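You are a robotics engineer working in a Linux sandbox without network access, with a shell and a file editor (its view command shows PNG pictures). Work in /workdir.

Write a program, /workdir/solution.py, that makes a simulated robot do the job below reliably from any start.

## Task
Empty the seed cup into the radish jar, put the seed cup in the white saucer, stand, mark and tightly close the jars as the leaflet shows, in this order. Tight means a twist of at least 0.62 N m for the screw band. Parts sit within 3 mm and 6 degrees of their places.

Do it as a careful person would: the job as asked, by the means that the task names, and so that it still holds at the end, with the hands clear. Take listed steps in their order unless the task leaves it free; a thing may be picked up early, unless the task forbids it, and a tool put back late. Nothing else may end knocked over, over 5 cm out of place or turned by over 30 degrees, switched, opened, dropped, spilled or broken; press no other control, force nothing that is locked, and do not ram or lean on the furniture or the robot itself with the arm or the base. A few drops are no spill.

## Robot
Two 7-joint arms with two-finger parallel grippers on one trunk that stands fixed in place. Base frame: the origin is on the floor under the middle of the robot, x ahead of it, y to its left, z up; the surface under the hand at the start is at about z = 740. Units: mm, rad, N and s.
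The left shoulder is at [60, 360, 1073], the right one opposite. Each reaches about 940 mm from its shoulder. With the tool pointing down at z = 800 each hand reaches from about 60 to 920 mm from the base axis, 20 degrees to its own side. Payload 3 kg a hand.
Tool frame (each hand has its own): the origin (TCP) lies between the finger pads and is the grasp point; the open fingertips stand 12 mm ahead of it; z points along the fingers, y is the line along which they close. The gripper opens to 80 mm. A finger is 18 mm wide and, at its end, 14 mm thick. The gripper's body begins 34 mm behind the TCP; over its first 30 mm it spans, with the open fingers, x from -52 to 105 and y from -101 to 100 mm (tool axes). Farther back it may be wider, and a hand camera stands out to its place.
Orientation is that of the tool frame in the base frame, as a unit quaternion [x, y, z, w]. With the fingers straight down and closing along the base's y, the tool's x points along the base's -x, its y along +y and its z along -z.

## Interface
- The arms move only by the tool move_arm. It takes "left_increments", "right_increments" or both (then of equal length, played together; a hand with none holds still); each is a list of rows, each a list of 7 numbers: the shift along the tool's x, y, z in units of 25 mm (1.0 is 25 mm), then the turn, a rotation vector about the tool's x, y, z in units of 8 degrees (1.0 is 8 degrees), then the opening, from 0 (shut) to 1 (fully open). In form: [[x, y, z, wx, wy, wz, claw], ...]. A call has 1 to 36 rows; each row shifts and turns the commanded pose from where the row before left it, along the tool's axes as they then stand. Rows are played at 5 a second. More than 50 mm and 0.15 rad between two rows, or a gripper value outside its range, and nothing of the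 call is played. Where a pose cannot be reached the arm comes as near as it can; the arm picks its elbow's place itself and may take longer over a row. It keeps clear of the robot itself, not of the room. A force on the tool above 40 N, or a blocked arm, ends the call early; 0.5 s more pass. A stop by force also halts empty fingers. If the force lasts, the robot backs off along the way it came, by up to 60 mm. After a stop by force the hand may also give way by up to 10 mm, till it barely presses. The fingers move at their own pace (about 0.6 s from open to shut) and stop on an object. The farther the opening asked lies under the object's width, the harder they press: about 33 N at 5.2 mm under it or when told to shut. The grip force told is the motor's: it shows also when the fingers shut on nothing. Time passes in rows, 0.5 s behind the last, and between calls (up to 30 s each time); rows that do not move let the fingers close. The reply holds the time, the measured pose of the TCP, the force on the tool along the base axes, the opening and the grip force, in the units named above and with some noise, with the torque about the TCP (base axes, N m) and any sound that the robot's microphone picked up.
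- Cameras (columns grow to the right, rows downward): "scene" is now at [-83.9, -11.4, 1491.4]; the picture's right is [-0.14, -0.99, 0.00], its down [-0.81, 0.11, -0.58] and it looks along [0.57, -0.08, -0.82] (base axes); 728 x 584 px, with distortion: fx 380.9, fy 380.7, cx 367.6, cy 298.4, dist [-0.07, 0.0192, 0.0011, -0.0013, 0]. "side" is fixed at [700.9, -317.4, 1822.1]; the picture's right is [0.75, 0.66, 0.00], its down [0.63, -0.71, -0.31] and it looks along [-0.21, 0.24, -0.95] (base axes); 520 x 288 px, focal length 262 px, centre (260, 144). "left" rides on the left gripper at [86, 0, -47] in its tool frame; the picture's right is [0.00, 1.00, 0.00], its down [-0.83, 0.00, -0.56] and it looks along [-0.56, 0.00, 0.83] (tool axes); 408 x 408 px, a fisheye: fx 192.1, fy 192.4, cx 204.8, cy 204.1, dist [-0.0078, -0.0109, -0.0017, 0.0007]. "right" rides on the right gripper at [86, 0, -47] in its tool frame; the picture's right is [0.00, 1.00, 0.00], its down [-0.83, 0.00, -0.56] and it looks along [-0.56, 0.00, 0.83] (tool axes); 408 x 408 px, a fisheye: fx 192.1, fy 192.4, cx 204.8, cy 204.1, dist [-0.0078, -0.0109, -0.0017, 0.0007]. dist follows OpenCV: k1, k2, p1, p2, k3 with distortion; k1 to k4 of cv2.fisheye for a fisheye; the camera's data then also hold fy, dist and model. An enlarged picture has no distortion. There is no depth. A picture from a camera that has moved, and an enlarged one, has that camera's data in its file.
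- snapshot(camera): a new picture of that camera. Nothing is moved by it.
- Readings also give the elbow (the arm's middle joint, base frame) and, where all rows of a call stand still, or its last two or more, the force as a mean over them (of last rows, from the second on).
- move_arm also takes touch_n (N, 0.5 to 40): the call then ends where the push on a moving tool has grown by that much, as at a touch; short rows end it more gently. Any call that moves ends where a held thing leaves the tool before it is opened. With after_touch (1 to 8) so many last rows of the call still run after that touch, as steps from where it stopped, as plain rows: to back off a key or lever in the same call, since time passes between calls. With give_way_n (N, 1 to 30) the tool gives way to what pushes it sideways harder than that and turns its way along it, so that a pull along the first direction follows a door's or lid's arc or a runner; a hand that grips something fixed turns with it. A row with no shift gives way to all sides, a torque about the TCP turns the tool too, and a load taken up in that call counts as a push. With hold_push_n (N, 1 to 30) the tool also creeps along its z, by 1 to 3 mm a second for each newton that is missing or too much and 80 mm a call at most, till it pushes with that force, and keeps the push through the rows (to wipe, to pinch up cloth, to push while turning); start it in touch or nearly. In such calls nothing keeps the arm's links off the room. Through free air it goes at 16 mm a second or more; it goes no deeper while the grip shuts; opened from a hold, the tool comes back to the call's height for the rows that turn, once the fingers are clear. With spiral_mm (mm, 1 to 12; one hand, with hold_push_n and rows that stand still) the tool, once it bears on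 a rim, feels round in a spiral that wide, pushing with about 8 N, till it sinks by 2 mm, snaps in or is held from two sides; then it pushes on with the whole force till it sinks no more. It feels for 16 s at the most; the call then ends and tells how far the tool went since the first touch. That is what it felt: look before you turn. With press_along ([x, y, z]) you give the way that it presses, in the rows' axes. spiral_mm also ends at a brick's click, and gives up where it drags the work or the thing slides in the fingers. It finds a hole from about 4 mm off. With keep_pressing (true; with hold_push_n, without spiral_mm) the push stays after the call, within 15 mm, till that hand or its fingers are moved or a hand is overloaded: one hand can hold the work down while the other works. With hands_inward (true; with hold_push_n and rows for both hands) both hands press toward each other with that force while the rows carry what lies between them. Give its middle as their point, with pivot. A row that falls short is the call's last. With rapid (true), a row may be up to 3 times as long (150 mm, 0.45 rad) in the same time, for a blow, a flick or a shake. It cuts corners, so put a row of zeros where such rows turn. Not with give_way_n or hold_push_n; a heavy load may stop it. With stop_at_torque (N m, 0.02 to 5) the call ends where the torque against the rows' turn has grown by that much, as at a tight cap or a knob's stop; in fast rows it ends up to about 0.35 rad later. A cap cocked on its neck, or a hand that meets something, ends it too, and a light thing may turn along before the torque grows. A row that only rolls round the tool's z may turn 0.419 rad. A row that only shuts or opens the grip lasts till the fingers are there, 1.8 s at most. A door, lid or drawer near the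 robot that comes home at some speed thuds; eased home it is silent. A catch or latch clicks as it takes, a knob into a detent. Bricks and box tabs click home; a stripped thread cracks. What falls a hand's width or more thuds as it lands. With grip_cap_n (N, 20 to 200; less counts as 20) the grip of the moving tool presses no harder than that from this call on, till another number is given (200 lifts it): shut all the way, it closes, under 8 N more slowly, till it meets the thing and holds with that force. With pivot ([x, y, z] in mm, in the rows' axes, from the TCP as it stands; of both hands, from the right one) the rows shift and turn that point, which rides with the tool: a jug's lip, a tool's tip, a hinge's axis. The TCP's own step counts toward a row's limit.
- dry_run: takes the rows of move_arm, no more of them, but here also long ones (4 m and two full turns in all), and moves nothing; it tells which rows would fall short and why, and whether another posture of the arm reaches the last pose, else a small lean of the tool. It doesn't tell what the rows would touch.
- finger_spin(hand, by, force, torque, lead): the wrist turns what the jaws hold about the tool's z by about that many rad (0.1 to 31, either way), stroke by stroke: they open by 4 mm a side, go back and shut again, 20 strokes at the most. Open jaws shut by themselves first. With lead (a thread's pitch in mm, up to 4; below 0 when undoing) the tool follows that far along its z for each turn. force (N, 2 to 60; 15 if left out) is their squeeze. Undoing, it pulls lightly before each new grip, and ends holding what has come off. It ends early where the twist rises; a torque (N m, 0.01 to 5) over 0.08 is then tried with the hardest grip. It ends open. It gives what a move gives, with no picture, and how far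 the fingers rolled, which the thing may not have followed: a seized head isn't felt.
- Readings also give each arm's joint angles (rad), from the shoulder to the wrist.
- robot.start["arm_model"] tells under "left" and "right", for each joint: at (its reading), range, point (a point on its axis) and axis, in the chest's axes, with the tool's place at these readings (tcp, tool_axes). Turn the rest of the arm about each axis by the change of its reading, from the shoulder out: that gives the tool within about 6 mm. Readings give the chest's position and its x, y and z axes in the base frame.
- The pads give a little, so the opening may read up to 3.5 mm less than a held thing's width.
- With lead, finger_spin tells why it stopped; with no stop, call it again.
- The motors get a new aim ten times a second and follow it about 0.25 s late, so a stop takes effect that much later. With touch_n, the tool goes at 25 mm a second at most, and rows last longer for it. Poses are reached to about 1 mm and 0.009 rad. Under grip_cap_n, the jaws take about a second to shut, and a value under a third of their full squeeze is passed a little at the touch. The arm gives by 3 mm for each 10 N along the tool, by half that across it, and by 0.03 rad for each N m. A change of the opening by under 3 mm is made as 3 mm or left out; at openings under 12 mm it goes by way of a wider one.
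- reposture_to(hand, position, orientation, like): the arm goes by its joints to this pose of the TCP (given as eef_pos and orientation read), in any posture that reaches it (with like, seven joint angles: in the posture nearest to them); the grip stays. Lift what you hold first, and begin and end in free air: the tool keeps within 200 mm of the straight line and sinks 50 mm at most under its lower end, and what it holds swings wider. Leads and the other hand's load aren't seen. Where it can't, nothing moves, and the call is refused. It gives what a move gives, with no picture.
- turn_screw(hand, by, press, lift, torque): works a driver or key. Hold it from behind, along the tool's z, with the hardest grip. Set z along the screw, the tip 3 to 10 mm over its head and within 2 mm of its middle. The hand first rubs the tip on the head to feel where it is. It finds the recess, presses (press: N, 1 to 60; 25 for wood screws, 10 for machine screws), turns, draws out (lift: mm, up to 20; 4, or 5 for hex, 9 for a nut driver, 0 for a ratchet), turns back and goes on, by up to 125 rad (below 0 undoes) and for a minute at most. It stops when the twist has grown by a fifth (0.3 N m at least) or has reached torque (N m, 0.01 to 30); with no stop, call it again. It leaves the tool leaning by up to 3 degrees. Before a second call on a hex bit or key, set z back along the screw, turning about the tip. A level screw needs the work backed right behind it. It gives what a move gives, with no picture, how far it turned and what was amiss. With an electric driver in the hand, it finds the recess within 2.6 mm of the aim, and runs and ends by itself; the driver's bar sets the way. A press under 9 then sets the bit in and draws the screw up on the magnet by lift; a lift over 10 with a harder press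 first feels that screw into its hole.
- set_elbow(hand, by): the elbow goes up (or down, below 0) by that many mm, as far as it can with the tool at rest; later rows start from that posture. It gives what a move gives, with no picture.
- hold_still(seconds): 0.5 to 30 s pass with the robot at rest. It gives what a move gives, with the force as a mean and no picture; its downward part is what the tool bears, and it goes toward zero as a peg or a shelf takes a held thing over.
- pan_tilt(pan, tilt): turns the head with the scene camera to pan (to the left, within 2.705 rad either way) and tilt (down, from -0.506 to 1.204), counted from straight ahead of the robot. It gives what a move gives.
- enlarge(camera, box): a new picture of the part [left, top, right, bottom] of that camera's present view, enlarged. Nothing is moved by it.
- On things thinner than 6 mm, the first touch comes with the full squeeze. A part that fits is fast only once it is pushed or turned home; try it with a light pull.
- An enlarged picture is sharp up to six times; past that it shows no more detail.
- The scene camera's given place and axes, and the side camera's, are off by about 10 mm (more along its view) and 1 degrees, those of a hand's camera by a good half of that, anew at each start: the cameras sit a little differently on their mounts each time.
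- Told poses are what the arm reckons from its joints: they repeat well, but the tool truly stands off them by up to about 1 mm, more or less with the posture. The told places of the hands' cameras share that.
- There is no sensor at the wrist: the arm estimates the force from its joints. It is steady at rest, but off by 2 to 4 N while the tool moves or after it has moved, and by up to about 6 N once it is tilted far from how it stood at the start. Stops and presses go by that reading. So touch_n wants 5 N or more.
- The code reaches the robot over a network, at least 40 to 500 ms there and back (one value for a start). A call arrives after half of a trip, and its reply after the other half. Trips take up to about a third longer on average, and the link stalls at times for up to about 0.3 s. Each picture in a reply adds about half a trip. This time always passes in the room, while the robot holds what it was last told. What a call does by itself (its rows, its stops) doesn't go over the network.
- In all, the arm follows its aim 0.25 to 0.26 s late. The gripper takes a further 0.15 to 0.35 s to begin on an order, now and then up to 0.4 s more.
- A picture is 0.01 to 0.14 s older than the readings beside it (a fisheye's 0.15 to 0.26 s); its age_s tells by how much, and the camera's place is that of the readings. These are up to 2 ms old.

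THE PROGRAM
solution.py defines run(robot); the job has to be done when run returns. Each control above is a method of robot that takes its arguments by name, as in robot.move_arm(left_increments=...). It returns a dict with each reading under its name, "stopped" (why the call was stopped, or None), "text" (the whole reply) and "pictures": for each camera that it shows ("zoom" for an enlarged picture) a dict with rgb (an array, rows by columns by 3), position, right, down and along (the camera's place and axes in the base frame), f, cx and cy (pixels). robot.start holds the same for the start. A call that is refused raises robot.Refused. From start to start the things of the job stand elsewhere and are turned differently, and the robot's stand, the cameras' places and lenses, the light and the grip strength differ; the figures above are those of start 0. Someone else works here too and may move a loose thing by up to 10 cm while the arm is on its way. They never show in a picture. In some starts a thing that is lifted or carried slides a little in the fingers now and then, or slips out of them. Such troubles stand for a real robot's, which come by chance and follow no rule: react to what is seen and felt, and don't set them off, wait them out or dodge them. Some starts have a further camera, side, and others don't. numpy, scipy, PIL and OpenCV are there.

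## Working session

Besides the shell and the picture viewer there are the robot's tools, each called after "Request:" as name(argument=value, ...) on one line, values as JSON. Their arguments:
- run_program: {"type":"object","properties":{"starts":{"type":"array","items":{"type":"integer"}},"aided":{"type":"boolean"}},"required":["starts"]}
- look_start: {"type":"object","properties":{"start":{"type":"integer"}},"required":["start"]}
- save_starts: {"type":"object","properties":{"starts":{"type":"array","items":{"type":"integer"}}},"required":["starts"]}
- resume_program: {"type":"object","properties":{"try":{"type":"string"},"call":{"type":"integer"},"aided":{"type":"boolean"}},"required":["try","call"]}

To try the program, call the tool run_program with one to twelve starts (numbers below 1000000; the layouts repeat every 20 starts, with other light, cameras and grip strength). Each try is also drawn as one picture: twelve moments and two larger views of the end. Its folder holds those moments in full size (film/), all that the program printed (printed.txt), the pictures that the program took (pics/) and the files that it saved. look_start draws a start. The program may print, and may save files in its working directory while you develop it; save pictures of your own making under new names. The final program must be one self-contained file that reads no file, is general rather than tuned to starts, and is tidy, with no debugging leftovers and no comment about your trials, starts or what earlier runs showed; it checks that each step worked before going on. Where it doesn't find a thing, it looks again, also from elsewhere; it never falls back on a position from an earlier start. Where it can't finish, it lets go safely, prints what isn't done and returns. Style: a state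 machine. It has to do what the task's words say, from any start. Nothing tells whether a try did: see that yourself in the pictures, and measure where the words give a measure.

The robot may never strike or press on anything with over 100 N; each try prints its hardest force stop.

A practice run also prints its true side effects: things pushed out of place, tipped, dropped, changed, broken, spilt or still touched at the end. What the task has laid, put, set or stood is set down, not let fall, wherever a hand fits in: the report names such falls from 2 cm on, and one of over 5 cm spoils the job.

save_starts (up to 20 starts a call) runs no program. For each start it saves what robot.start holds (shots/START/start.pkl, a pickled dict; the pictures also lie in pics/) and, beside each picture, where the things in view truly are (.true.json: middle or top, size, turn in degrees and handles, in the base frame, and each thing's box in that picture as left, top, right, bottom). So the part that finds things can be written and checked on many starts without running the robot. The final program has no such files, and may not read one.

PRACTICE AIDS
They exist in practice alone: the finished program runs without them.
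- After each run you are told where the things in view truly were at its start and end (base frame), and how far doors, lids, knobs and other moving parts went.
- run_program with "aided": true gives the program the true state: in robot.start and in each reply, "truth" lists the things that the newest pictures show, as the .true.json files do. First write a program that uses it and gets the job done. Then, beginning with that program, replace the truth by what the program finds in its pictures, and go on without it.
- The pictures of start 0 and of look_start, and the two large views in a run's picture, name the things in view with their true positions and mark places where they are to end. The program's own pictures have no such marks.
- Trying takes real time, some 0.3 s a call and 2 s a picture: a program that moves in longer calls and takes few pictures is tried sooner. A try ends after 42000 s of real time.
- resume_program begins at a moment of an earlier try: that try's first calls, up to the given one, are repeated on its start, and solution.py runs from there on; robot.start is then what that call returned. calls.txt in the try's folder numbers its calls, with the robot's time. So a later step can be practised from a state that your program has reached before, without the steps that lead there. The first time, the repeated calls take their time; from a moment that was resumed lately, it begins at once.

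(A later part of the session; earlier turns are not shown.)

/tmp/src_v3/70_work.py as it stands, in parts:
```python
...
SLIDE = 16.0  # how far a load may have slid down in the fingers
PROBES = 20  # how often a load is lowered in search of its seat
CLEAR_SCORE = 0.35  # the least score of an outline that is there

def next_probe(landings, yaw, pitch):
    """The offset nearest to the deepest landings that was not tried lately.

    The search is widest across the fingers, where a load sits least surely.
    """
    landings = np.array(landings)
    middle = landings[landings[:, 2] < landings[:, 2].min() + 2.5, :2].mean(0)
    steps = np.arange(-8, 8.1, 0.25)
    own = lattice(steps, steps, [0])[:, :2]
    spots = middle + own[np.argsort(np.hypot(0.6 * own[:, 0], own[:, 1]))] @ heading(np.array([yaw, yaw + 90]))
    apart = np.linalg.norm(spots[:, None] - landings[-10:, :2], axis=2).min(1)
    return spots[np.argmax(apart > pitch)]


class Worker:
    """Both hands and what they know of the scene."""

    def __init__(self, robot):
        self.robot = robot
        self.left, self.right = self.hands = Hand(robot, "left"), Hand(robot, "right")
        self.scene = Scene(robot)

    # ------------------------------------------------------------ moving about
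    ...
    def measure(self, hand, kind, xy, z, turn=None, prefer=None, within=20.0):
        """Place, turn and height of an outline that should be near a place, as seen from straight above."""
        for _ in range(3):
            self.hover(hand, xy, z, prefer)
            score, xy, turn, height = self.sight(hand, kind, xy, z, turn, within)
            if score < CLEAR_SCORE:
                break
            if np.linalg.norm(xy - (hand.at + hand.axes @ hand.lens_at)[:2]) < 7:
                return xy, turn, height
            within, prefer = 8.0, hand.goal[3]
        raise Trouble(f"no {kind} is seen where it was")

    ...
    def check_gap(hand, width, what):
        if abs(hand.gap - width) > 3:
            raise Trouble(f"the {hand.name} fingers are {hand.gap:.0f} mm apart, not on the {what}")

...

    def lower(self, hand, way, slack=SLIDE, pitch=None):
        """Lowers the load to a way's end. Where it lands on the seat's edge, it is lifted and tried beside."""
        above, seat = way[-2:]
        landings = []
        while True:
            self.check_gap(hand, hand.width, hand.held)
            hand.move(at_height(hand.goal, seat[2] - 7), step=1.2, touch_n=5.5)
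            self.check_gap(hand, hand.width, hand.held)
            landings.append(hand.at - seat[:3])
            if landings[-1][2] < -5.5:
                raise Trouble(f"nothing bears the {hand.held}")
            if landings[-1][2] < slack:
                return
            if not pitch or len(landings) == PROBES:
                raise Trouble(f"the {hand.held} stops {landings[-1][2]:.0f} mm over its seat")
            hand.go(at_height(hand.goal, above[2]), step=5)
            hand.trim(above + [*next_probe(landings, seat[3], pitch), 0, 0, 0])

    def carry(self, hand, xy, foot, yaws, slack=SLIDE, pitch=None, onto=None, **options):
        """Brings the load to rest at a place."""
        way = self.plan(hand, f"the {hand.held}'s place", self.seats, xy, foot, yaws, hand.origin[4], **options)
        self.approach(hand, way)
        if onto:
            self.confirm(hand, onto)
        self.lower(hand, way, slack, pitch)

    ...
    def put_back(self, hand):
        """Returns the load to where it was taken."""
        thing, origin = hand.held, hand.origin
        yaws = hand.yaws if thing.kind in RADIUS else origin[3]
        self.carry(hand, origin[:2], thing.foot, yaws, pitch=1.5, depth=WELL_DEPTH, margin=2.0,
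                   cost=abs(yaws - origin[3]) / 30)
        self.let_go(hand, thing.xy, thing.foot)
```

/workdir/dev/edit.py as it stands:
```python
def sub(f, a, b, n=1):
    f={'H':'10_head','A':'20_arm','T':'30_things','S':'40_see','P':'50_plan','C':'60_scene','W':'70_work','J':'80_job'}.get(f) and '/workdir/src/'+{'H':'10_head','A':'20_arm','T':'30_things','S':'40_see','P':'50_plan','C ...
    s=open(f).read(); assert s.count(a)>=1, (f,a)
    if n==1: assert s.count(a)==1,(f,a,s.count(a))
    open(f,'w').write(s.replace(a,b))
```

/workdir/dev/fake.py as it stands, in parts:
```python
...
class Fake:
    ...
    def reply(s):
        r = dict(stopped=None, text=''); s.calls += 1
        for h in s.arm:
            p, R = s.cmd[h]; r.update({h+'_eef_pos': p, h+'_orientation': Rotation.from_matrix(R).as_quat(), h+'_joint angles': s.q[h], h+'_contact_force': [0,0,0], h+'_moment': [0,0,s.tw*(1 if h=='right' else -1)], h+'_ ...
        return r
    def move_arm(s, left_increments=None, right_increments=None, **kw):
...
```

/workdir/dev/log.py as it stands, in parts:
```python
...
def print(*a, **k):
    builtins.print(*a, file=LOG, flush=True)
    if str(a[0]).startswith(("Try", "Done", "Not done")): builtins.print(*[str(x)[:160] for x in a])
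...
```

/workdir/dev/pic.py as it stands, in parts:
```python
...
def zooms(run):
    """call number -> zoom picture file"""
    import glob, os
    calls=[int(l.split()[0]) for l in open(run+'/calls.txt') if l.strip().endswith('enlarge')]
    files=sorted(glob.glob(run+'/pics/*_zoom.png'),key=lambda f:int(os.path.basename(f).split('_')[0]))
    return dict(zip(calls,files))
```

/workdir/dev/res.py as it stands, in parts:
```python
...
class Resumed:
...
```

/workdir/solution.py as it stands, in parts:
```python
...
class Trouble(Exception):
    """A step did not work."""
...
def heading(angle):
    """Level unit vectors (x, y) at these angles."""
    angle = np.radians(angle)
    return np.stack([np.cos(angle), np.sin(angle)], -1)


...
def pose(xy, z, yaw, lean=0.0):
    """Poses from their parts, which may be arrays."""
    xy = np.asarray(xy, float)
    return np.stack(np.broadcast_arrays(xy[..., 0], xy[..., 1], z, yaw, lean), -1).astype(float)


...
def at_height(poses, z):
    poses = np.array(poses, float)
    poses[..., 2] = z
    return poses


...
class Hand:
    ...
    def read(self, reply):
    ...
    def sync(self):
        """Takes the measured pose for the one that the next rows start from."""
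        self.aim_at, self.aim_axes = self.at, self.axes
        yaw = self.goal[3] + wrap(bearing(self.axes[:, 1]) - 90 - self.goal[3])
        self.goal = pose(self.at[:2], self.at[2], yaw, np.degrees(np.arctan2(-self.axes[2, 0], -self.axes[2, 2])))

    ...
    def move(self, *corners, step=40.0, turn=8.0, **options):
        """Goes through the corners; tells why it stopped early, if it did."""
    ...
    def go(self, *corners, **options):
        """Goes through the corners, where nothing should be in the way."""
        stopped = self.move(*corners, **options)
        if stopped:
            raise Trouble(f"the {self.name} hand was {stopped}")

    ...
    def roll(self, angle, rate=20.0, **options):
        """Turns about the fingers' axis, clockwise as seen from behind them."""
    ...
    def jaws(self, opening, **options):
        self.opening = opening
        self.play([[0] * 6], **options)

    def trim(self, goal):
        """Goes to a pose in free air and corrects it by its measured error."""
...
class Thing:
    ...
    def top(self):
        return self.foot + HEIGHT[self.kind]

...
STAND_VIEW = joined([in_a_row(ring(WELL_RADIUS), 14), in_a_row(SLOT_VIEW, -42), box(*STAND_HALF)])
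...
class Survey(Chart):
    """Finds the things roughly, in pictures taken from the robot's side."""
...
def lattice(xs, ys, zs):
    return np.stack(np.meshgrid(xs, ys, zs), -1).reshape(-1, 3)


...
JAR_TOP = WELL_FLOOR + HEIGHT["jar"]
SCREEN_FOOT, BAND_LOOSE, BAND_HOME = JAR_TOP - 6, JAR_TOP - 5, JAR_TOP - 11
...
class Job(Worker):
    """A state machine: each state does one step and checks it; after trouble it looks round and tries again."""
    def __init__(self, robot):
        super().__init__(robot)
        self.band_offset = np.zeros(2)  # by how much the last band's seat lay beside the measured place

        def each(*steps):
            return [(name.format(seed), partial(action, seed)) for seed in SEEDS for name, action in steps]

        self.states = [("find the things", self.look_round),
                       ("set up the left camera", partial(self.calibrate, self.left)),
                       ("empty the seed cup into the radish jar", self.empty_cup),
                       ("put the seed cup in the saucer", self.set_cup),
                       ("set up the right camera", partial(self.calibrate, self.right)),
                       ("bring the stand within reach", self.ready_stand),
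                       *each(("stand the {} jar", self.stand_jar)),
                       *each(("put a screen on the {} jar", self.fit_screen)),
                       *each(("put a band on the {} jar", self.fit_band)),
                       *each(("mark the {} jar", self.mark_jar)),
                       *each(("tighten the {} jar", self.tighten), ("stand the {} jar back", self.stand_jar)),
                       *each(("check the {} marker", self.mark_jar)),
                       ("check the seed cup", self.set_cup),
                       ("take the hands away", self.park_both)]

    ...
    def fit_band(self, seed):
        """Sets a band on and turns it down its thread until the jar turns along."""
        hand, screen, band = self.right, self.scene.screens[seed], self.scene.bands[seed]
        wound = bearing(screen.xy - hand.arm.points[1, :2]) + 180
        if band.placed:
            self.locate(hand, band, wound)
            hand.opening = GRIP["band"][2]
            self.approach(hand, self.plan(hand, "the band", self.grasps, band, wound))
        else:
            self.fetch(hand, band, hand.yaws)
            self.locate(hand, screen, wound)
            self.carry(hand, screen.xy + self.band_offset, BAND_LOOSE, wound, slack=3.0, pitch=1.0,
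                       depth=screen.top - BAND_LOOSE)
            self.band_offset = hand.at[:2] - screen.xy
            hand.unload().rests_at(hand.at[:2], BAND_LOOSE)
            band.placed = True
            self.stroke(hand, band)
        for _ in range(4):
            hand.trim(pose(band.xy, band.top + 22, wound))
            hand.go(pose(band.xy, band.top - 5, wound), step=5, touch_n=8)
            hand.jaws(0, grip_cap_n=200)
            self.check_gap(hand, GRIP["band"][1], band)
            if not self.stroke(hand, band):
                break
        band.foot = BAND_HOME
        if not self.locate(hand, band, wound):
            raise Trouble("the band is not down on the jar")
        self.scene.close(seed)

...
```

```bash
cd /workdir
cd dev && python3 - <<'E'
from edit import sub
s=open('/workdir/src/70_work.py').read()
a=s.index('def next_probe'); b=s.index('class Worker')
s=s[:a]+'''def next_probe(landings, yaw, play):
    """The likeliest offset of a seat with this play, after these landings (x, y, whether half way in).

    A load sits least surely across the fingers. Old landings tell less, as the seat may have moved.
    """
    steps = np.arange(-7, 7.1, 0.25)
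    own = lattice(steps, steps, [0])[:, :2]
    spots = own @ heading(np.array([yaw, yaw + 90]))
    odds = (1 + (own[:, 0] / 2.4) ** 2 + (own[:, 1] / 1.8) ** 2) ** -2
    for age, (x, y, half_in) in enumerate(reversed(landings)):
        apart, trust = np.linalg.norm(spots - (x, y), axis=1) / play, 0.95 ** (1 + age)
        odds *= 1 - trust * np.exp(-apart ** 4)
        if half_in:
            odds *= 1 - trust + trust * np.exp(-(apart / 1.8) ** 4)
    return spots[np.argmax(odds)]


'''+s[b:]
open('/workdir/src/70_work.py','w').write(s)
sub('W','''    def lower(self, hand, way, slack=SLIDE, pitch=None):
        """Lowers the load to a way's end. Where it lands on the seat's edge, it is lifted and tried beside."""
        above, seat = way[-2:]
        landings = []
        while True:
            self.check_gap(hand, hand.width, hand.held)
            hand.move(at_height(hand.goal, seat[2] - 7), step=1.2, touch_n=5.5)
            self.check_gap(hand, hand.width, hand.held)
            landings.append(hand.at - seat[:3])
            if landings[-1][2] < -5.5:
                raise Trouble(f"nothing bears the {hand.held}")
            if landings[-1][2] < slack:
                return
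            if not pitch or len(landings) == PROBES:
                raise Trouble(f"the {hand.held} stops {landings[-1][2]:.0f} mm over its seat")
            hand.go(at_height(hand.goal, above[2]), step=5)
            hand.trim(above + [*next_probe(landings, seat[3], pitch), 0, 0, 0])

    def carry(self, hand, xy, foot, yaws, slack=SLIDE, pitch=None, onto=None, **options):''','''    def lower(self, hand, way, slack=SLIDE, play=None):
        """Lowers the load to a way's end. Where it lands on the seat's edge, it is lifted and tried beside."""
        above, seat = way[-2:]
        aim, landings, drifts = np.zeros(2), [], []
        while True:
            self.check_gap(hand, hand.width, hand.held)
            hand.move(at_height(hand.goal, seat[2] - 7), step=1.2, touch_n=5.5)
            self.check_gap(hand, hand.width, hand.held)
            x, y, over = hand.at - seat[:3]
            if over < -5.5:
                raise Trouble(f"nothing bears the {hand.held}")
            if over < slack:
                return
            landings.append((x, y, hand.at[2] < above[2] - 10))
            drifts.append((x, y) - aim)
            if not play or len(landings) == PROBES:
                raise Trouble(f"the {hand.held} stops {over:.0f} mm over its seat")
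            aim = next_probe(landings, seat[3], play) - np.mean(drifts, axis=0)
            hand.go(at_height(hand.goal, above[2]), step=5)
            hand.trim(above + [*aim, 0, 0, 0])

    def carry(self, hand, xy, foot, yaws, slack=SLIDE, play=None, onto=None, **options):''')
sub('W','self.lower(hand, way, slack, pitch)','self.lower(hand, way, slack, play)')
sub('W','yaws, pitch=1.5,','yaws, play=1.5,')
sub('J','pitch=','play=',n=0)
sub('J','slack=3.0, play=1.2, depth=JAR_TOP - SCREEN_FOOT','slack=4.0, play=1.2, depth=JAR_TOP - SCREEN_FOOT')
sub('J','self.band_offset = hand.at[:2] - screen.xy','self.band_offset += 0.6 * (hand.at[:2] - screen.xy - self.band_offset)')
sub('J',"# by how much the last band's seat lay beside the measured place","# by how much the bands' seats lie beside their measured places")
sub('J','if score < CLEAR_SCORE:\n            raise Trouble("the stand is not','if score < 0.5:\n            raise Trouble("the stand is not')
sub('/workdir/dev/log.py','pitch','play',n=0)
sub('/workdir/dev/fake.py','pitch','play',n=0)
E
cd .. && python3 build.py && python3 - <<'E'
from solution import *
rng=np.random.default_rng(0); ns=[]
for trial in range(400):
    c=rng.normal(0,1,2)*[1.4,1.1]; L=[]; aim=np.zeros(2)
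    for n in range(1,41):
        p=aim+rng.normal(0,0.35,2); r=np.linalg.norm(p-c)
        if r<0.75: break
        L.append((*p,r<1.2)); aim=next_probe(L,0,1.0); c=c+rng.normal(0,0.15,2)
    ns.append(n)
print(np.percentile(ns,[50,75,90,97,99]),np.mean(np.array(ns)>20))
E
cat > dev/e5.py <<'E'

def run(robot):
    robot = Resumed(robot, 13)
    job = Job(robot); top = job.right
    top.goal[3] = 215; top.sync(); top.opening = 69
    rng = np.random.default_rng(SEED)
    def state():
        r = robot.enlarge(camera="right", box=[100, 240, 310, 380])
        b = min([t for t in r["truth"] if t["name"].endswith("band")], key=lambda t: np.linalg.norm(np.array(t["centre"]) - top.at))
        return np.array(b["centre"], float), b.get("tilt")
    c, _ = state(); print("start", top.at, top.goal, c)
    way = 1
    for depth, cap, push in CYCLES:
        top.go(pose(c[:2], c[2] + 10 - depth, top.goal[3] + rng.uniform(-8, 8)), step=5)
        top.jaws(0, grip_cap_n=cap); gap = top.gap; z0 = top.at[2]
        top.roll(5 * way, rate=1, hold_push_n=push); top.roll(245 * way, hold_push_n=push)
        gap2, grip = top.gap, top.reply["right_finger_force"]
        top.jaws(69); c, tilt = state(); d = (c - top.at) @ top.axes
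        print(f"{depth} {cap} {way:+d} gap {gap} {gap2} grip {grip} sank {z0 - top.at[2]:.1f} top {c[2] + 10} depth {c[2] + 10 - top.at[2]:.1f} y {d[1]:.1f} t{tilt}", flush=True)
        if abs(d[1]) > 4: print("STUCK"); return
        way = -way
SEED = 1
CYCLES = [(d, 200, 9) for d in (2, 3.5, 5, 6, 7, 8, 9) for _ in range(6)]
E
python3 build.py dev/res.py dev/e5.py
```

```text
[ 5.   9.  16.1 40.  40. ] 0.085
```

Request:
resume_program(try="020_start53", call=426, aided=true)

```text
start 53: the program ran to its end; ended at 1342 s after 256 calls; force stops 0; side effects: none; picture: runs/026_start53/film.png
truly, at the start (base frame, mm): seed cup middle [674.0, 258.0, 763.0], turned -2.0 degrees; radish jar middle [718.0, 181.0, 792.0], turned -42.0 degrees; cup saucer top [681.0, 377.0, 750.0], turned -104.0 degrees; wooden jar stand middle [776.0, 0.0, 757.0], turned 153.0 degrees; radish marker middle [853.0, -363.0, 770.0], turned -87.0 degrees; sprouting screen middle [615.0, -184.0, 752.0], turned -7.0 degrees; mung jar middle [801.0, 367.0, 798.0], turned -38.0 degrees; mung marker middle [846.0, -203.0, 770.0], turned -87.0 degrees; sprouting screen middle [623.0, -276.0, 752.0], turned -28.0 degrees; lentil jar middle [815.0, 257.0, 798.0], turned -90.0 degrees; lentil marker middle [850.0, -283.0, 770.0], turned -87.0 degrees; sprouting screen middle [632.0, -388.0, 752.0], turned -120.0 degrees; screw band middle [789.0, -191.0, 756.0], turned -128.0 degrees; screw band middle [798.0, -297.0, 756.0], turned -176.0 degrees; screw band middle [749.0, -376.0, 756.0], turned 93.0 degrees
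truly, at the end (base frame, mm): seed cup middle [680.0, 378.0, 767.0], turned 59.0 degrees; radish jar middle [693.0, 81.0, 804.0], turned -59.0 degrees; cup saucer top [681.0, 377.0, 750.0], turned -104.0 degrees; wooden jar stand middle [682.0, -4.0, 757.0], turned -88.0 degrees; radish marker middle [853.0, -363.0, 770.0], turned -87.0 degrees; sprouting screen middle [698.0, -88.0, 857.0], turned -52.0 degrees; mung jar middle [695.0, -3.0, 804.0], turned -81.0 degrees; mung marker middle [846.0, -203.0, 770.0], turned -87.0 degrees; sprouting screen middle [695.0, -2.0, 857.0], turned 19.0 degrees; lentil jar middle [698.0, -89.0, 804.0], turned -103.0 degrees; lentil marker middle [850.0, -283.0, 770.0], turned -87.0 degrees; sprouting screen middle [693.0, 80.0, 857.0], turned -61.0 degrees; screw band middle [789.0, -191.0, 756.0], turned -128.0 degrees; screw band middle [798.0, -297.0, 756.0], turned -176.0 degrees; screw band middle [693.0, 81.0, 860.0], turned -58.0 degrees; jar board middle [745.0, 345.0, 745.0], turned -90.0 degrees
pth 9.1 y 0.5 t0
3.5 200 +1 gap 55.9 55.9 grip 32.1 sank 3.5 top 867.0 depth 11.2 y 0.6 t0
3.5 200 -1 gap 55.4 55.4 grip 32.1 sank -3.4 top 870.0 depth 8.9 y 0.6 t0
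3.5 200 +1 gap 55.8 55.6 grip 31.6 sank 2.6 top 867.0 depth 10.2 y 0.1 t0
3.5 200 -1 gap 55.8 55.8 grip 32.0 sank -3.7 top 870.0 depth 9.4 y 1.1 t0
5 200 +1 gap 55.4 55.4 grip 31.9 sank 2.7 top 867.0 depth 12.3 y 0.2 t0
5 200 -1 gap 55.9 55.9 grip 32.1 sank -3.3 top 870.0 depth 10.5 y 0.7 t0
5 200 +1 gap 55.6 55.6 grip 31.7 sank 3.1 top 867.0 depth 11.5 y -0.3 t0
5 200 -1 gap 55.5 55.5 grip 31.9 sank -3.1 top 870.0 depth 10.7 y 0.2 t0
5 200 +1 gap 55.2 55.0 grip 32.1 sank 2.8 top 867.0 depth 12.7 y -0.5 t0
5 200 -1 gap 55.4 55.0 grip 30.5 sank -3.4 top 870.0 depth 10.4 y 0.5 t0
6 200 +1 gap 55.6 55.6 grip 32.1 sank 2.1 top 867.0 depth 12.2 y -1.4 t0
6 200 -1 gap 56.2 55.9 grip 31.2 sank -1.9 top 870.0 depth 13.0 y 1.2 t0
6 200 +1 gap 55.6 55.5 grip 31.7 sank 3.6 top 867.0 depth 13.0 y -0.8 t0
6 200 -1 gap 56.2 55.9 grip 30.7 sank -1.5 top 870.0 depth 12.4 y 0.7 t0
6 200 +1 gap 55.9 55.8 grip 31.6 sank 3.7 top 867.0 depth 13.6 y 0.1 t0
6 200 -1 gap 55.4 54.9 grip 30.5 sank -3.3 top 870.0 depth 10.1 y -0.2 t0
7 200 +1 gap 55.9 55.9 grip 32.0 sank 3.4 top 867.0 depth 13.6 y -0.8 t0
7 200 -1 gap 56.1 55.9 grip 31.4 sank -1.3 top 870.0 depth 13.2 y 0.6 t0
7 200 +1 gap 55.9 55.9 grip 32.2 sank 3.5 top 867.0 depth 12.7 y -1.8 t0
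7 200 -1 gap 56.1 55.9 grip 31.4 sank -1.9 top 870.0 depth 12.7 y 0.5 t0
7 200 +1 gap 55.8 55.2 grip 30.1 sank 3.8 top 867.0 depth 14.6 y 0.6 t0
7 200 -1 gap 56.2 55.9 grip 30.8 sank -3.3 top 870.0 depth 10.4 y 0.3 t0
8 200 +1 gap 56.1 55.9 grip 31.5 sank 3.0 top 867.0 depth 13.5 y 0.0 t0
8 200 -1 gap 55.4 55.0 grip 31.0 sank -2.9 top 870.0 depth 13.1 y 0.3 t0
8 200 +1 gap 55.6 55.0 grip 29.4 sank 3.5 top 867.0 depth 14.7 y 0.4 t0
8 200 -1 gap 55.6 55.0 grip 30.7 sank -4.0 top 870.0 depth 10.6 y -1.1 t0
8 200 +1 gap 55.4 55.4 grip 31.9 sank 3.4 top 867.0 depth 14.8 y -0.8 t0
8 200 -1 gap 56.2 55.9 grip 31.3 sank -2.8 top 870.0 depth 13.2 y -0.2 t0
9 200 +1 gap 55.4 55.2 grip 32.2 sank 3.5 top 867.0 depth 15.4 y -0.6 t0
9 200 -1 gap 55.2 55.0 grip 31.6 sank -2.8 top 870.0 depth 13.2 y 0.5 t0
9 200 +1 gap 55.0 54.9 grip 31.5 sank 3.7 top 867.0 depth 15.2 y 0.8 t0
9 200 -1 gap 55.9 55.9 grip 31.8 sank -3.5 top 870.0 depth 11.3 y 0.5 t0
9 200 +1 gap 55.6 55.5 grip 31.4 sank 3.0 top 867.0 depth 16.6 y -0.0 t0
9 200 -1 gap 55.0 54.9 grip 31.8 sank -2.9 top 870.0 depth 13.2 y 0.8 t0
```

```bash
cd /workdir; head -9 runs/026_start53/printed.txt | cut -c1-140; grep -n "put a band on the radish" -A30 runs/020_start53/log.txt | grep -v landed | cut -c1-200 | head -20; ls runs/025_start53/pics runs/022_start53/pics | tr '\n' ' '
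```

```text
start [698.4  87.1 889.5] [698.4   87.1  889.5  214.91  -0.25] [699.  86. 860.]
2 200 +1 gap 54.8 54.6 grip 31.6 sank 3.7 top 867.0 depth 2.7 y -0.2 t0
2 200 -1 gap 55.9 55.9 grip 32.3 sank -3.2 top 870.0 depth 6.7 y 0.2 t0
2 200 +1 gap 55.2 55.2 grip 31.6 sank 3.1 top 867.0 depth 8.2 y -0.0 t0
2 200 -1 gap 55.9 55.9 grip 32.1 sank -2.8 top 870.0 depth 7.2 y -0.5 t0
2 200 +1 gap 55.8 55.6 grip 31.8 sank 3.1 top 867.0 depth 8.8 y 0.1 t0
2 200 -1 gap 55.6 55.6 grip 32.0 sank -3.6 top 870.0 depth 7.5 y 0.3 t0
3.5 200 +1 gap 55.9 55.9 grip 32.0 sank 2.9 top 867.0 depth 11.0 y 0.5 t0
3.5 200 -1 gap 55.9 55.9 grip 32.0 sank -3.5 top 870.0 depth 9.1 y 0.5 t0
78:[329 679s] put a band on the radish jar
79-[332 684s]   sight band h 194 aside 2 score 0.89 [ 748.5 -375. ] moved [-0.7  3.5] dz 0.5 err [-0.5  1. ] tilt 0
80-[338 696s]   sight band h 70 aside 90 score 0.87 [ 748.  -373.4] moved [-0.6  1.6] dz 2.2 err [-1.   2.6] tilt 0
81-[343 703s]    took band yaw 120 own [-1.3  0.1] dz -7.9 tilt 0 gap 55.2 grip 32.2
82-[346 710s]   sight screen h 195 aside 1 score 0.91 [698.3  86.4] moved [-0.1 -0. ] dz 0.2 err [-0.7  0.4] tilt 0
83-[350 716s]    over band yaw 215 own [-1.   0.2] dz -7.8 tilt 0 gap 54.9 grip 30.8
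99-[423 839s]   stroke 852.0 848.0 True
100-[433 860s]   stroke 848.0 846.0 True
101:Trying to put a band on the radish jar: the right hand was stopped in row 4 (right hand): the force on the tool changed by as much as was asked; the commanded pose now lies on the row's line, as f
102-   [441] heard: crash, thud, thud, thud
103-   [442] heard: thud, thud
104:[444 877s] put a band on the radish jar
105-[447 888s]   sight band h 196 aside 2 score 0.40 [698.2  87. ] moved [-0.4  0.3] dz 10.0 err [-90.8 278. ] tilt 0
106:Trying to put a band on the radish jar: the right fingers are 0 mm apart, not on the band
107:[461 910s] put a band on the radish jar
108-[464 921s]   sight band h 195 aside 2 score 0.41 [698.8  86.6] moved [ 0.6 -0.4] dz 2.4 err [-90.2 277.6] tilt 0
109:Trying to put a band on the radish jar: the right fingers are 0 mm apart, not on the band
110:[478 944s] put a band on the radish jar
111-[481 954s]   sight band h 196 aside 3 score 0.41 [699.7  86.1] moved [ 0.9 -0.4] dz 0.8 err [-89.3 277.1] tilt 0
112:Trying to put a band on the radish jar: the right fingers are 0 mm apart, not on the band
runs/022_start53/pics: 481_zoom.json 481_zoom.png 483_zoom.json 483_zoom.png 485_zoom.json 485_zoom.png 487_zoom.json 487_zoom.png 489_zoom.json 489_zoom.png  runs/025_start53/pics: 483_left.json 483_left.png 484_right.json 484_right.png 486_zoom.json 486_zoom.png 488_zoom.json 488_zoom.png 490_zoom.json 490_zoom.png 496_zoom.json 496_zoom.png 503_zoom.json 503_zoom.png 507_zoom.json 507_zoom.png 510_zoom.json 510_zoom.png 513_zoom.json 513_zoom.png 516_zoom.json 516_zoom.png 
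```

```bash
cd /workdir
cat > dev/e6.py <<'E'
import numpy as np
from scipy.spatial.transform import Rotation
np.set_printoptions(precision=1, suppress=True)
def run(robot):
    def play(rows, claw, **k):
        return robot.move_arm(right_increments=[list(r) + [claw / 80] for r in rows], **k)
    def state(tag):
        r = robot.enlarge(camera="right", box=[100, 240, 310, 380]); at = np.array(r["right_eef_pos"]); R = Rotation.from_quat(r["right_orientation"]).as_matrix()
        b = min([t for t in r["truth"] if t["name"].endswith("band")], key=lambda t: np.linalg.norm(np.array(t["centre"]) - at))
        print(tag, at, "gap", r["right_finger_gap"], "in hand", (np.array(b["centre"]) - at) @ R, "tilt", b.get("tilt"), "phase", round((b["yaw"] - np.degrees(np.arctan2(R[1, 1], R[0, 1]))) % 22.5, 1), flush=True)
    play([[0, 0, 4.5 / 25, 0, 0, 0]] * 6, 69, touch_n=8)
    play([[0] * 6], 0, grip_cap_n=200)
    play([[0, 0, 0, 0, 0, 1 / 8]] * 5, 0, hold_push_n=9)
    play([[0, 0, 0, 0, 0, 245 / 13 / 8]] * 13, 0, hold_push_n=9)
    state("closed")
    play([[0] * 6], 69); state("open")
E
cp dev/e6.py solution.py
```

```text
(no output)
```

Request:
resume_program(try="020_start53", call=426, aided=true)

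```text
start 53: the program crashed; ended at 853 s after 5 calls; force stops 0; side effects: seed band is still touched; picture: runs/027_start53/film.png
truly, at the start (base frame, mm): seed cup middle [674.0, 258.0, 763.0], turned -2.0 degrees; radish jar middle [718.0, 181.0, 792.0], turned -42.0 degrees; cup saucer top [681.0, 377.0, 750.0], turned -104.0 degrees; wooden jar stand middle [776.0, 0.0, 757.0], turned 153.0 degrees; radish marker middle [853.0, -363.0, 770.0], turned -87.0 degrees; sprouting screen middle [615.0, -184.0, 752.0], turned -7.0 degrees; mung jar middle [801.0, 367.0, 798.0], turned -38.0 degrees; mung marker middle [846.0, -203.0, 770.0], turned -87.0 degrees; sprouting screen middle [623.0, -276.0, 752.0], turned -28.0 degrees; lentil jar middle [815.0, 257.0, 798.0], turned -90.0 degrees; lentil marker middle [850.0, -283.0, 770.0], turned -87.0 degrees; sprouting screen middle [632.0, -388.0, 752.0], turned -120.0 degrees; screw band middle [789.0, -191.0, 756.0], turned -128.0 degrees; screw band middle [798.0, -297.0, 756.0], turned -176.0 degrees; screw band middle [749.0, -376.0, 756.0], turned 93.0 degrees
truly, at the end (base frame, mm): seed cup middle [680.0, 378.0, 767.0], turned 59.0 degrees; radish jar middle [699.0, 87.0, 805.0], turned -57.0 degrees; cup saucer top [681.0, 377.0, 750.0], turned -104.0 degrees; wooden jar stand middle [686.0, 0.0, 757.0], turned -90.0 degrees; radish marker middle [853.0, -363.0, 770.0], turned -87.0 degrees; sprouting screen middle [699.0, -86.0, 857.0], turned -52.0 degrees; mung jar middle [699.0, -1.0, 804.0], turned -83.0 degrees; mung marker middle [846.0, -203.0, 770.0], turned -87.0 degrees; sprouting screen middle [698.0, 0.0, 857.0], turned 17.0 degrees; lentil jar middle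 [699.0, -86.0, 804.0], turned -105.0 degrees; lentil marker middle [850.0, -283.0, 770.0], turned -87.0 degrees; sprouting screen middle [699.0, 87.0, 858.0], turned -58.0 degrees; screw band middle [789.0, -191.0, 756.0], turned -128.0 degrees; screw band middle [798.0, -297.0, 756.0], turned -176.0 degrees; screw band middle [699.0, 87.0, 857.0], turned 41.0 degrees; jar board middle [745.0, 345.0, 745.0], turned -90.0 degrees
Traceback (most recent call last):
  File "solution.py", line 15, in run
    state("closed")
    ~~~~~^^^^^^^^^^
  File "solution.py", line 8, in state
    r = robot.enlarge(camera="right", box=[100, 240, 310, 380]); at = np.array(r["right_eef_pos"]); R = Rotation.from_quat(r["right_orientation"]).as_matrix()
                                                                               ~^^^^^^^^^^^^^^^^^
KeyError: 'right_eef_pos'
```

```bash
cd /workdir && python3 - <<'E'
s=open('dev/e6.py').read()
s=s.replace('''        return robot.move_arm(right_increments=[list(r) + [claw / 80] for r in rows], **k)
''','''        last.update(robot.move_arm(right_increments=[list(r) + [claw / 80] for r in rows], **k))
''').replace('def run(robot):\n','def run(robot):\n    last = {}\n').replace('r = robot.enlarge(camera="right", box=[100, 240, 310, 380]);','r = {**last, **robot.enlarge(camera="right", box=[100, 240, 310, 380])};')
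open('dev/e6.py','w').write(s)
E
cp dev/e6.py solution.py
```

```text
(no output)
```

Request:
resume_program(try="020_start53", call=426, aided=true)

```text
start 53: the program ran to its end; ended at 856 s after 7 calls; force stops 0; side effects: seed band is still touched; picture: runs/028_start53/film.png
truly, at the start (base frame, mm): seed cup middle [674.0, 258.0, 763.0], turned -2.0 degrees; radish jar middle [718.0, 181.0, 792.0], turned -42.0 degrees; cup saucer top [681.0, 377.0, 750.0], turned -104.0 degrees; wooden jar stand middle [776.0, 0.0, 757.0], turned 153.0 degrees; radish marker middle [853.0, -363.0, 770.0], turned -87.0 degrees; sprouting screen middle [615.0, -184.0, 752.0], turned -7.0 degrees; mung jar middle [801.0, 367.0, 798.0], turned -38.0 degrees; mung marker middle [846.0, -203.0, 770.0], turned -87.0 degrees; sprouting screen middle [623.0, -276.0, 752.0], turned -28.0 degrees; lentil jar middle [815.0, 257.0, 798.0], turned -90.0 degrees; lentil marker middle [850.0, -283.0, 770.0], turned -87.0 degrees; sprouting screen middle [632.0, -388.0, 752.0], turned -120.0 degrees; screw band middle [789.0, -191.0, 756.0], turned -128.0 degrees; screw band middle [798.0, -297.0, 756.0], turned -176.0 degrees; screw band middle [749.0, -376.0, 756.0], turned 93.0 degrees
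truly, at the end (base frame, mm): seed cup middle [680.0, 378.0, 767.0], turned 59.0 degrees; radish jar middle [697.0, 83.0, 806.0], turned -57.0 degrees; cup saucer top [681.0, 377.0, 750.0], turned -104.0 degrees; wooden jar stand middle [686.0, 0.0, 757.0], turned -90.0 degrees; radish marker middle [853.0, -363.0, 770.0], turned -87.0 degrees; sprouting screen middle [699.0, -86.0, 857.0], turned -52.0 degrees; mung jar middle [699.0, -1.0, 804.0], turned -83.0 degrees; mung marker middle [846.0, -203.0, 770.0], turned -87.0 degrees; sprouting screen middle [698.0, 0.0, 857.0], turned 18.0 degrees; lentil jar middle [699.0, -86.0, 804.0], turned -105.0 degrees; lentil marker middle [850.0, -283.0, 770.0], turned -87.0 degrees; sprouting screen middle [695.0, 81.0, 859.0], turned -58.0 degrees; screw band middle [789.0, -191.0, 756.0], turned -128.0 degrees; screw band middle [798.0, -297.0, 756.0], turned -176.0 degrees; screw band middle [695.0, 81.0, 858.0], turned 41.0 degrees; jar board middle [745.0, 345.0, 745.0], turned -90.0 degrees
closed [699.2  86.7 859.5] gap 55.0 in hand [0.3 0.1 2.5] tilt 1 phase 8.7
open [699.4  86.7 859.3] gap 68.8 in hand [ 0.3 -7.2  1.3] tilt 3 phase 8.7
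```

```bash
cd /workdir && python3 - <<'E'
s=open('dev/e6.py').read()
head=s[:s.index('    play([[0, 0, 4.5')]
head=head.replace("flush=True)\n","flush=True)\n        return abs(((np.array(b['centre']) - at) @ R)[1]) > 4\n")
open('dev/e6head.py','w').write(head)
open('solution.py','w').write(head+'''    play([[0, 0, 4.5 / 25, 0, 0, 0]] * 6, 69, touch_n=8); state("down")
    for k in range(6):
        play([[0] * 6], 0, grip_cap_n=200); state("closed")
        play([[0] * 6], 69)
        if state("open"): return
''')
E
```

```text
(no output)
```

Request:
resume_program(try="020_start53", call=426, aided=true)

```text
start 53: the program ran to its end; ended at 850 s after 6 calls; force stops 0; side effects: seed band is still touched; picture: runs/029_start53/film.png
truly, at the start (base frame, mm): seed cup middle [674.0, 258.0, 763.0], turned -2.0 degrees; radish jar middle [718.0, 181.0, 792.0], turned -42.0 degrees; cup saucer top [681.0, 377.0, 750.0], turned -104.0 degrees; wooden jar stand middle [776.0, 0.0, 757.0], turned 153.0 degrees; radish marker middle [853.0, -363.0, 770.0], turned -87.0 degrees; sprouting screen middle [615.0, -184.0, 752.0], turned -7.0 degrees; mung jar middle [801.0, 367.0, 798.0], turned -38.0 degrees; mung marker middle [846.0, -203.0, 770.0], turned -87.0 degrees; sprouting screen middle [623.0, -276.0, 752.0], turned -28.0 degrees; lentil jar middle [815.0, 257.0, 798.0], turned -90.0 degrees; lentil marker middle [850.0, -283.0, 770.0], turned -87.0 degrees; sprouting screen middle [632.0, -388.0, 752.0], turned -120.0 degrees; screw band middle [789.0, -191.0, 756.0], turned -128.0 degrees; screw band middle [798.0, -297.0, 756.0], turned -176.0 degrees; screw band middle [749.0, -376.0, 756.0], turned 93.0 degrees
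truly, at the end (base frame, mm): seed cup middle [680.0, 378.0, 767.0], turned 59.0 degrees; radish jar middle [697.0, 89.0, 806.0], turned -50.0 degrees; cup saucer top [681.0, 377.0, 750.0], turned -104.0 degrees; wooden jar stand middle [686.0, 0.0, 757.0], turned -90.0 degrees; radish marker middle [853.0, -363.0, 770.0], turned -87.0 degrees; sprouting screen middle [699.0, -86.0, 857.0], turned -52.0 degrees; mung jar middle [699.0, -1.0, 804.0], turned -83.0 degrees; mung marker middle [846.0, -203.0, 770.0], turned -87.0 degrees; sprouting screen middle [698.0, 0.0, 857.0], turned 18.0 degrees; lentil jar middle [699.0, -86.0, 804.0], turned -105.0 degrees; lentil marker middle [850.0, -283.0, 770.0], turned -87.0 degrees; sprouting screen middle [695.0, 93.0, 859.0], turned -50.0 degrees; screw band middle [789.0, -191.0, 756.0], turned -128.0 degrees; screw band middle [798.0, -297.0, 756.0], turned -176.0 degrees; screw band middle [695.0, 92.0, 862.0], turned -69.0 degrees; jar board middle [745.0, 345.0, 745.0], turned -90.0 degrees
down [698.2  87.1 862.6] gap 68.5 in hand [0.  1.4 2.6] tilt 0 phase 8.6
closed [698.3  86.9 862.8] gap 54.9 in hand [-0.2 -0.3  2.8] tilt 0 phase 8.6
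open [698.4  86.7 862.5] gap 68.7 in hand [ 0.2 -6.3  1.5] tilt 4 phase 8.6
```

```bash
cd /workdir
python3 - <<'E'
head=open('dev/e6head.py').read().replace('print(tag, at, "gap"','tag and print(tag, at, "gap"')
open('solution.py','w').write(head+'''    play([[0, 0, 4.5 / 25, 0, 0, 0]] * 6, 69, touch_n=8)
    for name, steps in [("staged", [(59, 200), (53, 200), (0, 200)])] * 6 + [("cap", [(0, 20), (0, 200)])] * 6 + [("fast", [(0, 200)])] * 8:
        gaps = []
        for claw, cap in steps:
            play([[0] * 6], claw, grip_cap_n=cap); gaps.append((last["right_finger_gap"], last["right_finger_force"]))
        play([[0] * 6], 69)
        if state(f"{name} {gaps}"): return
''')
E
```

```text
(no output)
```

Request:
resume_program(try="020_start53", call=426, aided=true)

```text
start 53: the program ran to its end; ended at 851 s after 6 calls; force stops 0; side effects: none; picture: runs/030_start53/film.png
truly, at the start (base frame, mm): seed cup middle [674.0, 258.0, 763.0], turned -2.0 degrees; radish jar middle [718.0, 181.0, 792.0], turned -42.0 degrees; cup saucer top [681.0, 377.0, 750.0], turned -104.0 degrees; wooden jar stand middle [776.0, 0.0, 757.0], turned 153.0 degrees; radish marker middle [853.0, -363.0, 770.0], turned -87.0 degrees; sprouting screen middle [615.0, -184.0, 752.0], turned -7.0 degrees; mung jar middle [801.0, 367.0, 798.0], turned -38.0 degrees; mung marker middle [846.0, -203.0, 770.0], turned -87.0 degrees; sprouting screen middle [623.0, -276.0, 752.0], turned -28.0 degrees; lentil jar middle [815.0, 257.0, 798.0], turned -90.0 degrees; lentil marker middle [850.0, -283.0, 770.0], turned -87.0 degrees; sprouting screen middle [632.0, -388.0, 752.0], turned -120.0 degrees; screw band middle [789.0, -191.0, 756.0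], turned -128.0 degrees; screw band middle [798.0, -297.0, 756.0], turned -176.0 degrees; screw band middle [749.0, -376.0, 756.0], turned 93.0 degrees
truly, at the end (base frame, mm): seed cup middle [680.0, 378.0, 767.0], turned 59.0 degrees; radish jar middle [697.0, 89.0, 806.0], turned -50.0 degrees; cup saucer top [681.0, 377.0, 750.0], turned -104.0 degrees; wooden jar stand middle [686.0, 0.0, 757.0], turned -90.0 degrees; radish marker middle [853.0, -363.0, 770.0], turned -87.0 degrees; sprouting screen middle [699.0, -86.0, 857.0], turned -52.0 degrees; mung jar middle [699.0, -1.0, 804.0], turned -83.0 degrees; mung marker middle [846.0, -203.0, 770.0], turned -87.0 degrees; sprouting screen middle [698.0, 0.0, 857.0], turned 18.0 degrees; lentil jar middle [699.0, -86.0, 804.0], turned -105.0 degrees; lentil marker middle [850.0, -283.0, 770.0], turned -87.0 degrees; sprouting screen middle [695.0, 93.0, 859.0], turned -50.0 degrees; screw band middle [789.0, -191.0, 756.0], turned -128.0 degrees; screw band middle [798.0, -297.0, 756.0], turned -176.0 degrees; screw band middle [695.0, 92.0, 862.0], turned -69.0 degrees; jar board middle [745.0, 345.0, 745.0], turned -90.0 degrees
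staged [(58.6, 0.2), (55.4, 19.9), (55.4, 32.0)] [698.5  86.8 862.3] gap 69.1 in hand [ 0.1 -6.3  0.3] tilt 4 phase 8.6
```

```bash
cd /workdir && python3 - <<'E'
head=open('dev/e6head.py').read()
open('solution.py','w').write(head+'''    now = 870 - 889.6
    for depth in [0, 1, 2, 3, 4, 5, 12, 11, 10, 9, 6, 8, 7]:
        play([[0, 0, (depth - now) / 25 / 4, 0, 0, 0]] * 4, 69); now = depth
        play([[0] * 6], 0, grip_cap_n=200); gap = last["right_finger_gap"]
        play([[0] * 6], 69)
        if state(f"{depth} {gap}"): return
''')
E
```

```text
(no output)
```

Request:
resume_program(try="020_start53", call=426, aided=true)

```text
start 53: the program ran to its end; ended at 920 s after 52 calls; force stops 0; side effects: none; picture: runs/031_start53/film.png
truly, at the start (base frame, mm): seed cup middle [674.0, 258.0, 763.0], turned -2.0 degrees; radish jar middle [718.0, 181.0, 792.0], turned -42.0 degrees; cup saucer top [681.0, 377.0, 750.0], turned -104.0 degrees; wooden jar stand middle [776.0, 0.0, 757.0], turned 153.0 degrees; radish marker middle [853.0, -363.0, 770.0], turned -87.0 degrees; sprouting screen middle [615.0, -184.0, 752.0], turned -7.0 degrees; mung jar middle [801.0, 367.0, 798.0], turned -38.0 degrees; mung marker middle [846.0, -203.0, 770.0], turned -87.0 degrees; sprouting screen middle [623.0, -276.0, 752.0], turned -28.0 degrees; lentil jar middle [815.0, 257.0, 798.0], turned -90.0 degrees; lentil marker middle [850.0, -283.0, 770.0], turned -87.0 degrees; sprouting screen middle [632.0, -388.0, 752.0], turned -120.0 degrees; screw band middle [789.0, -191.0, 756.0], turned -128.0 degrees; screw band middle [798.0, -297.0, 756.0], turned -176.0 degrees; screw band middle [749.0, -376.0, 756.0], turned 93.0 degrees
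truly, at the end (base frame, mm): seed cup middle [680.0, 378.0, 767.0], turned 59.0 degrees; radish jar middle [699.0, 87.0, 804.0], turned -48.0 degrees; cup saucer top [681.0, 377.0, 750.0], turned -104.0 degrees; wooden jar stand middle [686.0, 0.0, 757.0], turned -90.0 degrees; radish marker middle [853.0, -363.0, 770.0], turned -87.0 degrees; sprouting screen middle [699.0, -86.0, 857.0], turned -52.0 degrees; mung jar middle [699.0, -1.0, 804.0], turned -83.0 degrees; mung marker middle [846.0, -203.0, 770.0], turned -87.0 degrees; sprouting screen middle [698.0, 0.0, 857.0], turned 18.0 degrees; lentil jar middle [699.0, -86.0, 804.0], turned -105.0 degrees; lentil marker middle [850.0, -283.0, 770.0], turned -87.0 degrees; sprouting screen middle [699.0, 88.0, 857.0], turned -46.0 degrees; screw band middle [789.0, -191.0, 756.0], turned -128.0 degrees; screw band middle [798.0, -297.0, 756.0], turned -176.0 degrees; screw band middle [699.0, 87.0, 860.0], turned -67.0 degrees; jar board middle [745.0, 345.0, 745.0], turned -90.0 degrees
0 54.8 [698.3  87.1 870.2] gap 68.7 in hand [-0.1  1.3 10.2] tilt 0 phase 8.6
1 54.8 [698.5  87.  869.4] gap 68.8 in hand [-0.2  1.1  9.4] tilt 0 phase 8.6
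2 54.8 [698.7  86.9 868.4] gap 68.8 in hand [0.5 1.5 8.4] tilt 0 phase 9.6
3 54.8 [698.6  86.6 867.4] gap 68.7 in hand [0.8 1.3 7.4] tilt 0 phase 9.6
4 54.8 [698.2  86.9 866.4] gap 68.7 in hand [1.  1.8 6.4] tilt 0 phase 9.6
5 54.8 [698.3  87.  866.6] gap 68.7 in hand [0.8 1.8 6.6] tilt 0 phase 9.6
12 55.0 [698.4  86.9 859.2] gap 69.1 in hand [ 1.4  0.8 -0.8] tilt 0 phase 10.6
11 55.0 [698.6  86.5 860.1] gap 69.1 in hand [1.4 0.4 0.1] tilt 0 phase 10.7
10 55.0 [698.5  86.5 860.1] gap 69.0 in hand [1.5 0.4 0.1] tilt 0 phase 10.7
9 55.0 [698.6  86.5 861. ] gap 69.0 in hand [1.4 0.4 1. ] tilt 0 phase 10.7
6 55.0 [698.7  86.3 864.1] gap 69.0 in hand [1.5 0.2 4.1] tilt 0 phase 10.7
8 55.0 [698.3  86.6 862.1] gap 69.0 in hand [0.8 0.1 2.1] tilt 0 phase 10.7
7 55.0 [698.5  86.2 863. ] gap 69.0 in hand [ 0.9 -0.4  3. ] tilt 0 phase 10.7
```

```bash
cd /workdir && python3 - <<'E'
head=open('dev/e6head.py').read().replace('print(tag, at, "gap"','(tag or abs(((np.array(b["centre"]) - at) @ R)[1]) > 4) and print(tag, at, "gap"')
open('dev/e6head.py','w').write(head)
open('solution.py','w').write(head+'''    now = 870 - 889.6
    for depth in [2, 4, 5.5, 7.4, 9]:
        play([[0, 0, (depth - now) / 25 / 4, 0, 0, 0]] * 4, 69); now = depth; gaps = []
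        for k in range(64):
            play([[0] * 6], 0, grip_cap_n=200); gaps.append(last["right_finger_gap"])
            play([[0, 0, 0, 0, 0, 0], [0, 0, 0, 0, 0, (0.8 if k < 32 else -0.8) / 8]], 69)
            if k % 4 == 3 and state(f"{depth} {k}" if k % 32 == 31 else ""): print(depth, k, gaps); return
        print("".join(str(int(round((g - 54.6) * 5))) for g in gaps))
''')
E
```

```text
(no output)
```

Request:
resume_program(try="020_start53", call=426, aided=true)

```text
start 53: the program ran to its end; ended at 1758 s after 526 calls; force stops 0; side effects: seed band is still touched; picture: runs/032_start53/film.png
truly, at the start (base frame, mm): seed cup middle [674.0, 258.0, 763.0], turned -2.0 degrees; radish jar middle [718.0, 181.0, 792.0], turned -42.0 degrees; cup saucer top [681.0, 377.0, 750.0], turned -104.0 degrees; wooden jar stand middle [776.0, 0.0, 757.0], turned 153.0 degrees; radish marker middle [853.0, -363.0, 770.0], turned -87.0 degrees; sprouting screen middle [615.0, -184.0, 752.0], turned -7.0 degrees; mung jar middle [801.0, 367.0, 798.0], turned -38.0 degrees; mung marker middle [846.0, -203.0, 770.0], turned -87.0 degrees; sprouting screen middle [623.0, -276.0, 752.0], turned -28.0 degrees; lentil jar middle [815.0, 257.0, 798.0], turned -90.0 degrees; lentil marker middle [850.0, -283.0, 770.0], turned -87.0 degrees; sprouting screen middle [632.0, -388.0, 752.0], turned -120.0 degrees; screw band middle [789.0, -191.0, 756.0], turned -128.0 degrees; screw band middle [798.0, -297.0, 756.0], turned -176.0 degrees; screw band middle [749.0, -376.0, 756.0], turned 93.0 degrees
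truly, at the end (base frame, mm): seed cup middle [680.0, 378.0, 767.0], turned 59.0 degrees; radish jar middle [698.0, 90.0, 806.0], turned -46.0 degrees; cup saucer top [681.0, 377.0, 750.0], turned -104.0 degrees; wooden jar stand middle [686.0, 0.0, 757.0], turned -90.0 degrees; radish marker middle [853.0, -363.0, 770.0], turned -87.0 degrees; sprouting screen middle [699.0, -86.0, 857.0], turned -52.0 degrees; mung jar middle [699.0, -1.0, 804.0], turned -83.0 degrees; mung marker middle [846.0, -203.0, 770.0], turned -87.0 degrees; sprouting screen middle [698.0, 1.0, 857.0], turned 18.0 degrees; lentil jar middle [699.0, -86.0, 804.0], turned -105.0 degrees; lentil marker middle [850.0, -283.0, 770.0], turned -87.0 degrees; sprouting screen middle [697.0, 94.0, 859.0], turned -45.0 degrees; screw band middle [789.0, -191.0, 756.0], turned -128.0 degrees; screw band middle [798.0, -297.0, 756.0], turned -176.0 degrees; screw band middle [697.0, 93.0, 861.0], turned -66.0 degrees; jar board middle [745.0, 345.0, 745.0], turned -90.0 degrees
2 31 [697.6  86.5 867.5] gap 68.5 in hand [ 1.4 -0.3  7.5] tilt 0 phase 10.7
2 63 [698.   86.9 868.2] gap 68.5 in hand [1.1 1.9 8.2] tilt 0 phase 9.4
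1000001122233444444444343322111000111223344444444444432221110000
4 31 [698.3  86.5 865.5] gap 68.7 in hand [1.4 1.8 5.5] tilt 0 phase 12.4
4 63 [698.1  87.  866.3] gap 68.7 in hand [1.  1.9 6.3] tilt 0 phase 8.5
1100111122344444444444443221111111111122334444444444443322111111
5.5 31 [698.2  86.8 864.7] gap 69.0 in hand [ 0.8 -0.1  4.7] tilt 0 phase 12.7
5.5 63 [698.2  86.6 864.8] gap 69.0 in hand [ 0.1 -0.4  4.8] tilt 0 phase 9.3
2212344355666666666666655444321221121444556666555666666655443222
7.4 31 [698.   87.  862.5] gap 69.0 in hand [1.  0.2 2.5] tilt 0 phase 12.5
 [698.6  86.8 862.5] gap 69.1 in hand [ 0.1 -6.4  1.5] tilt 4 phase 8.4
7.4 39 [55.0, 55.0, 54.9, 55.0, 55.4, 55.4, 55.5, 55.6, 55.6, 55.6, 55.8, 55.8, 55.9, 55.9, 55.9, 55.9, 55.9, 55.9, 55.9, 55.9, 55.9, 55.9, 55.8, 55.6, 55.6, 55.5, 55.4, 55.2, 55.2, 55.0, 54.9, 55.0, 55.2, 55.0, 54.9, 55.0, 55.2, 55.4, 55.2, 55.2]
```

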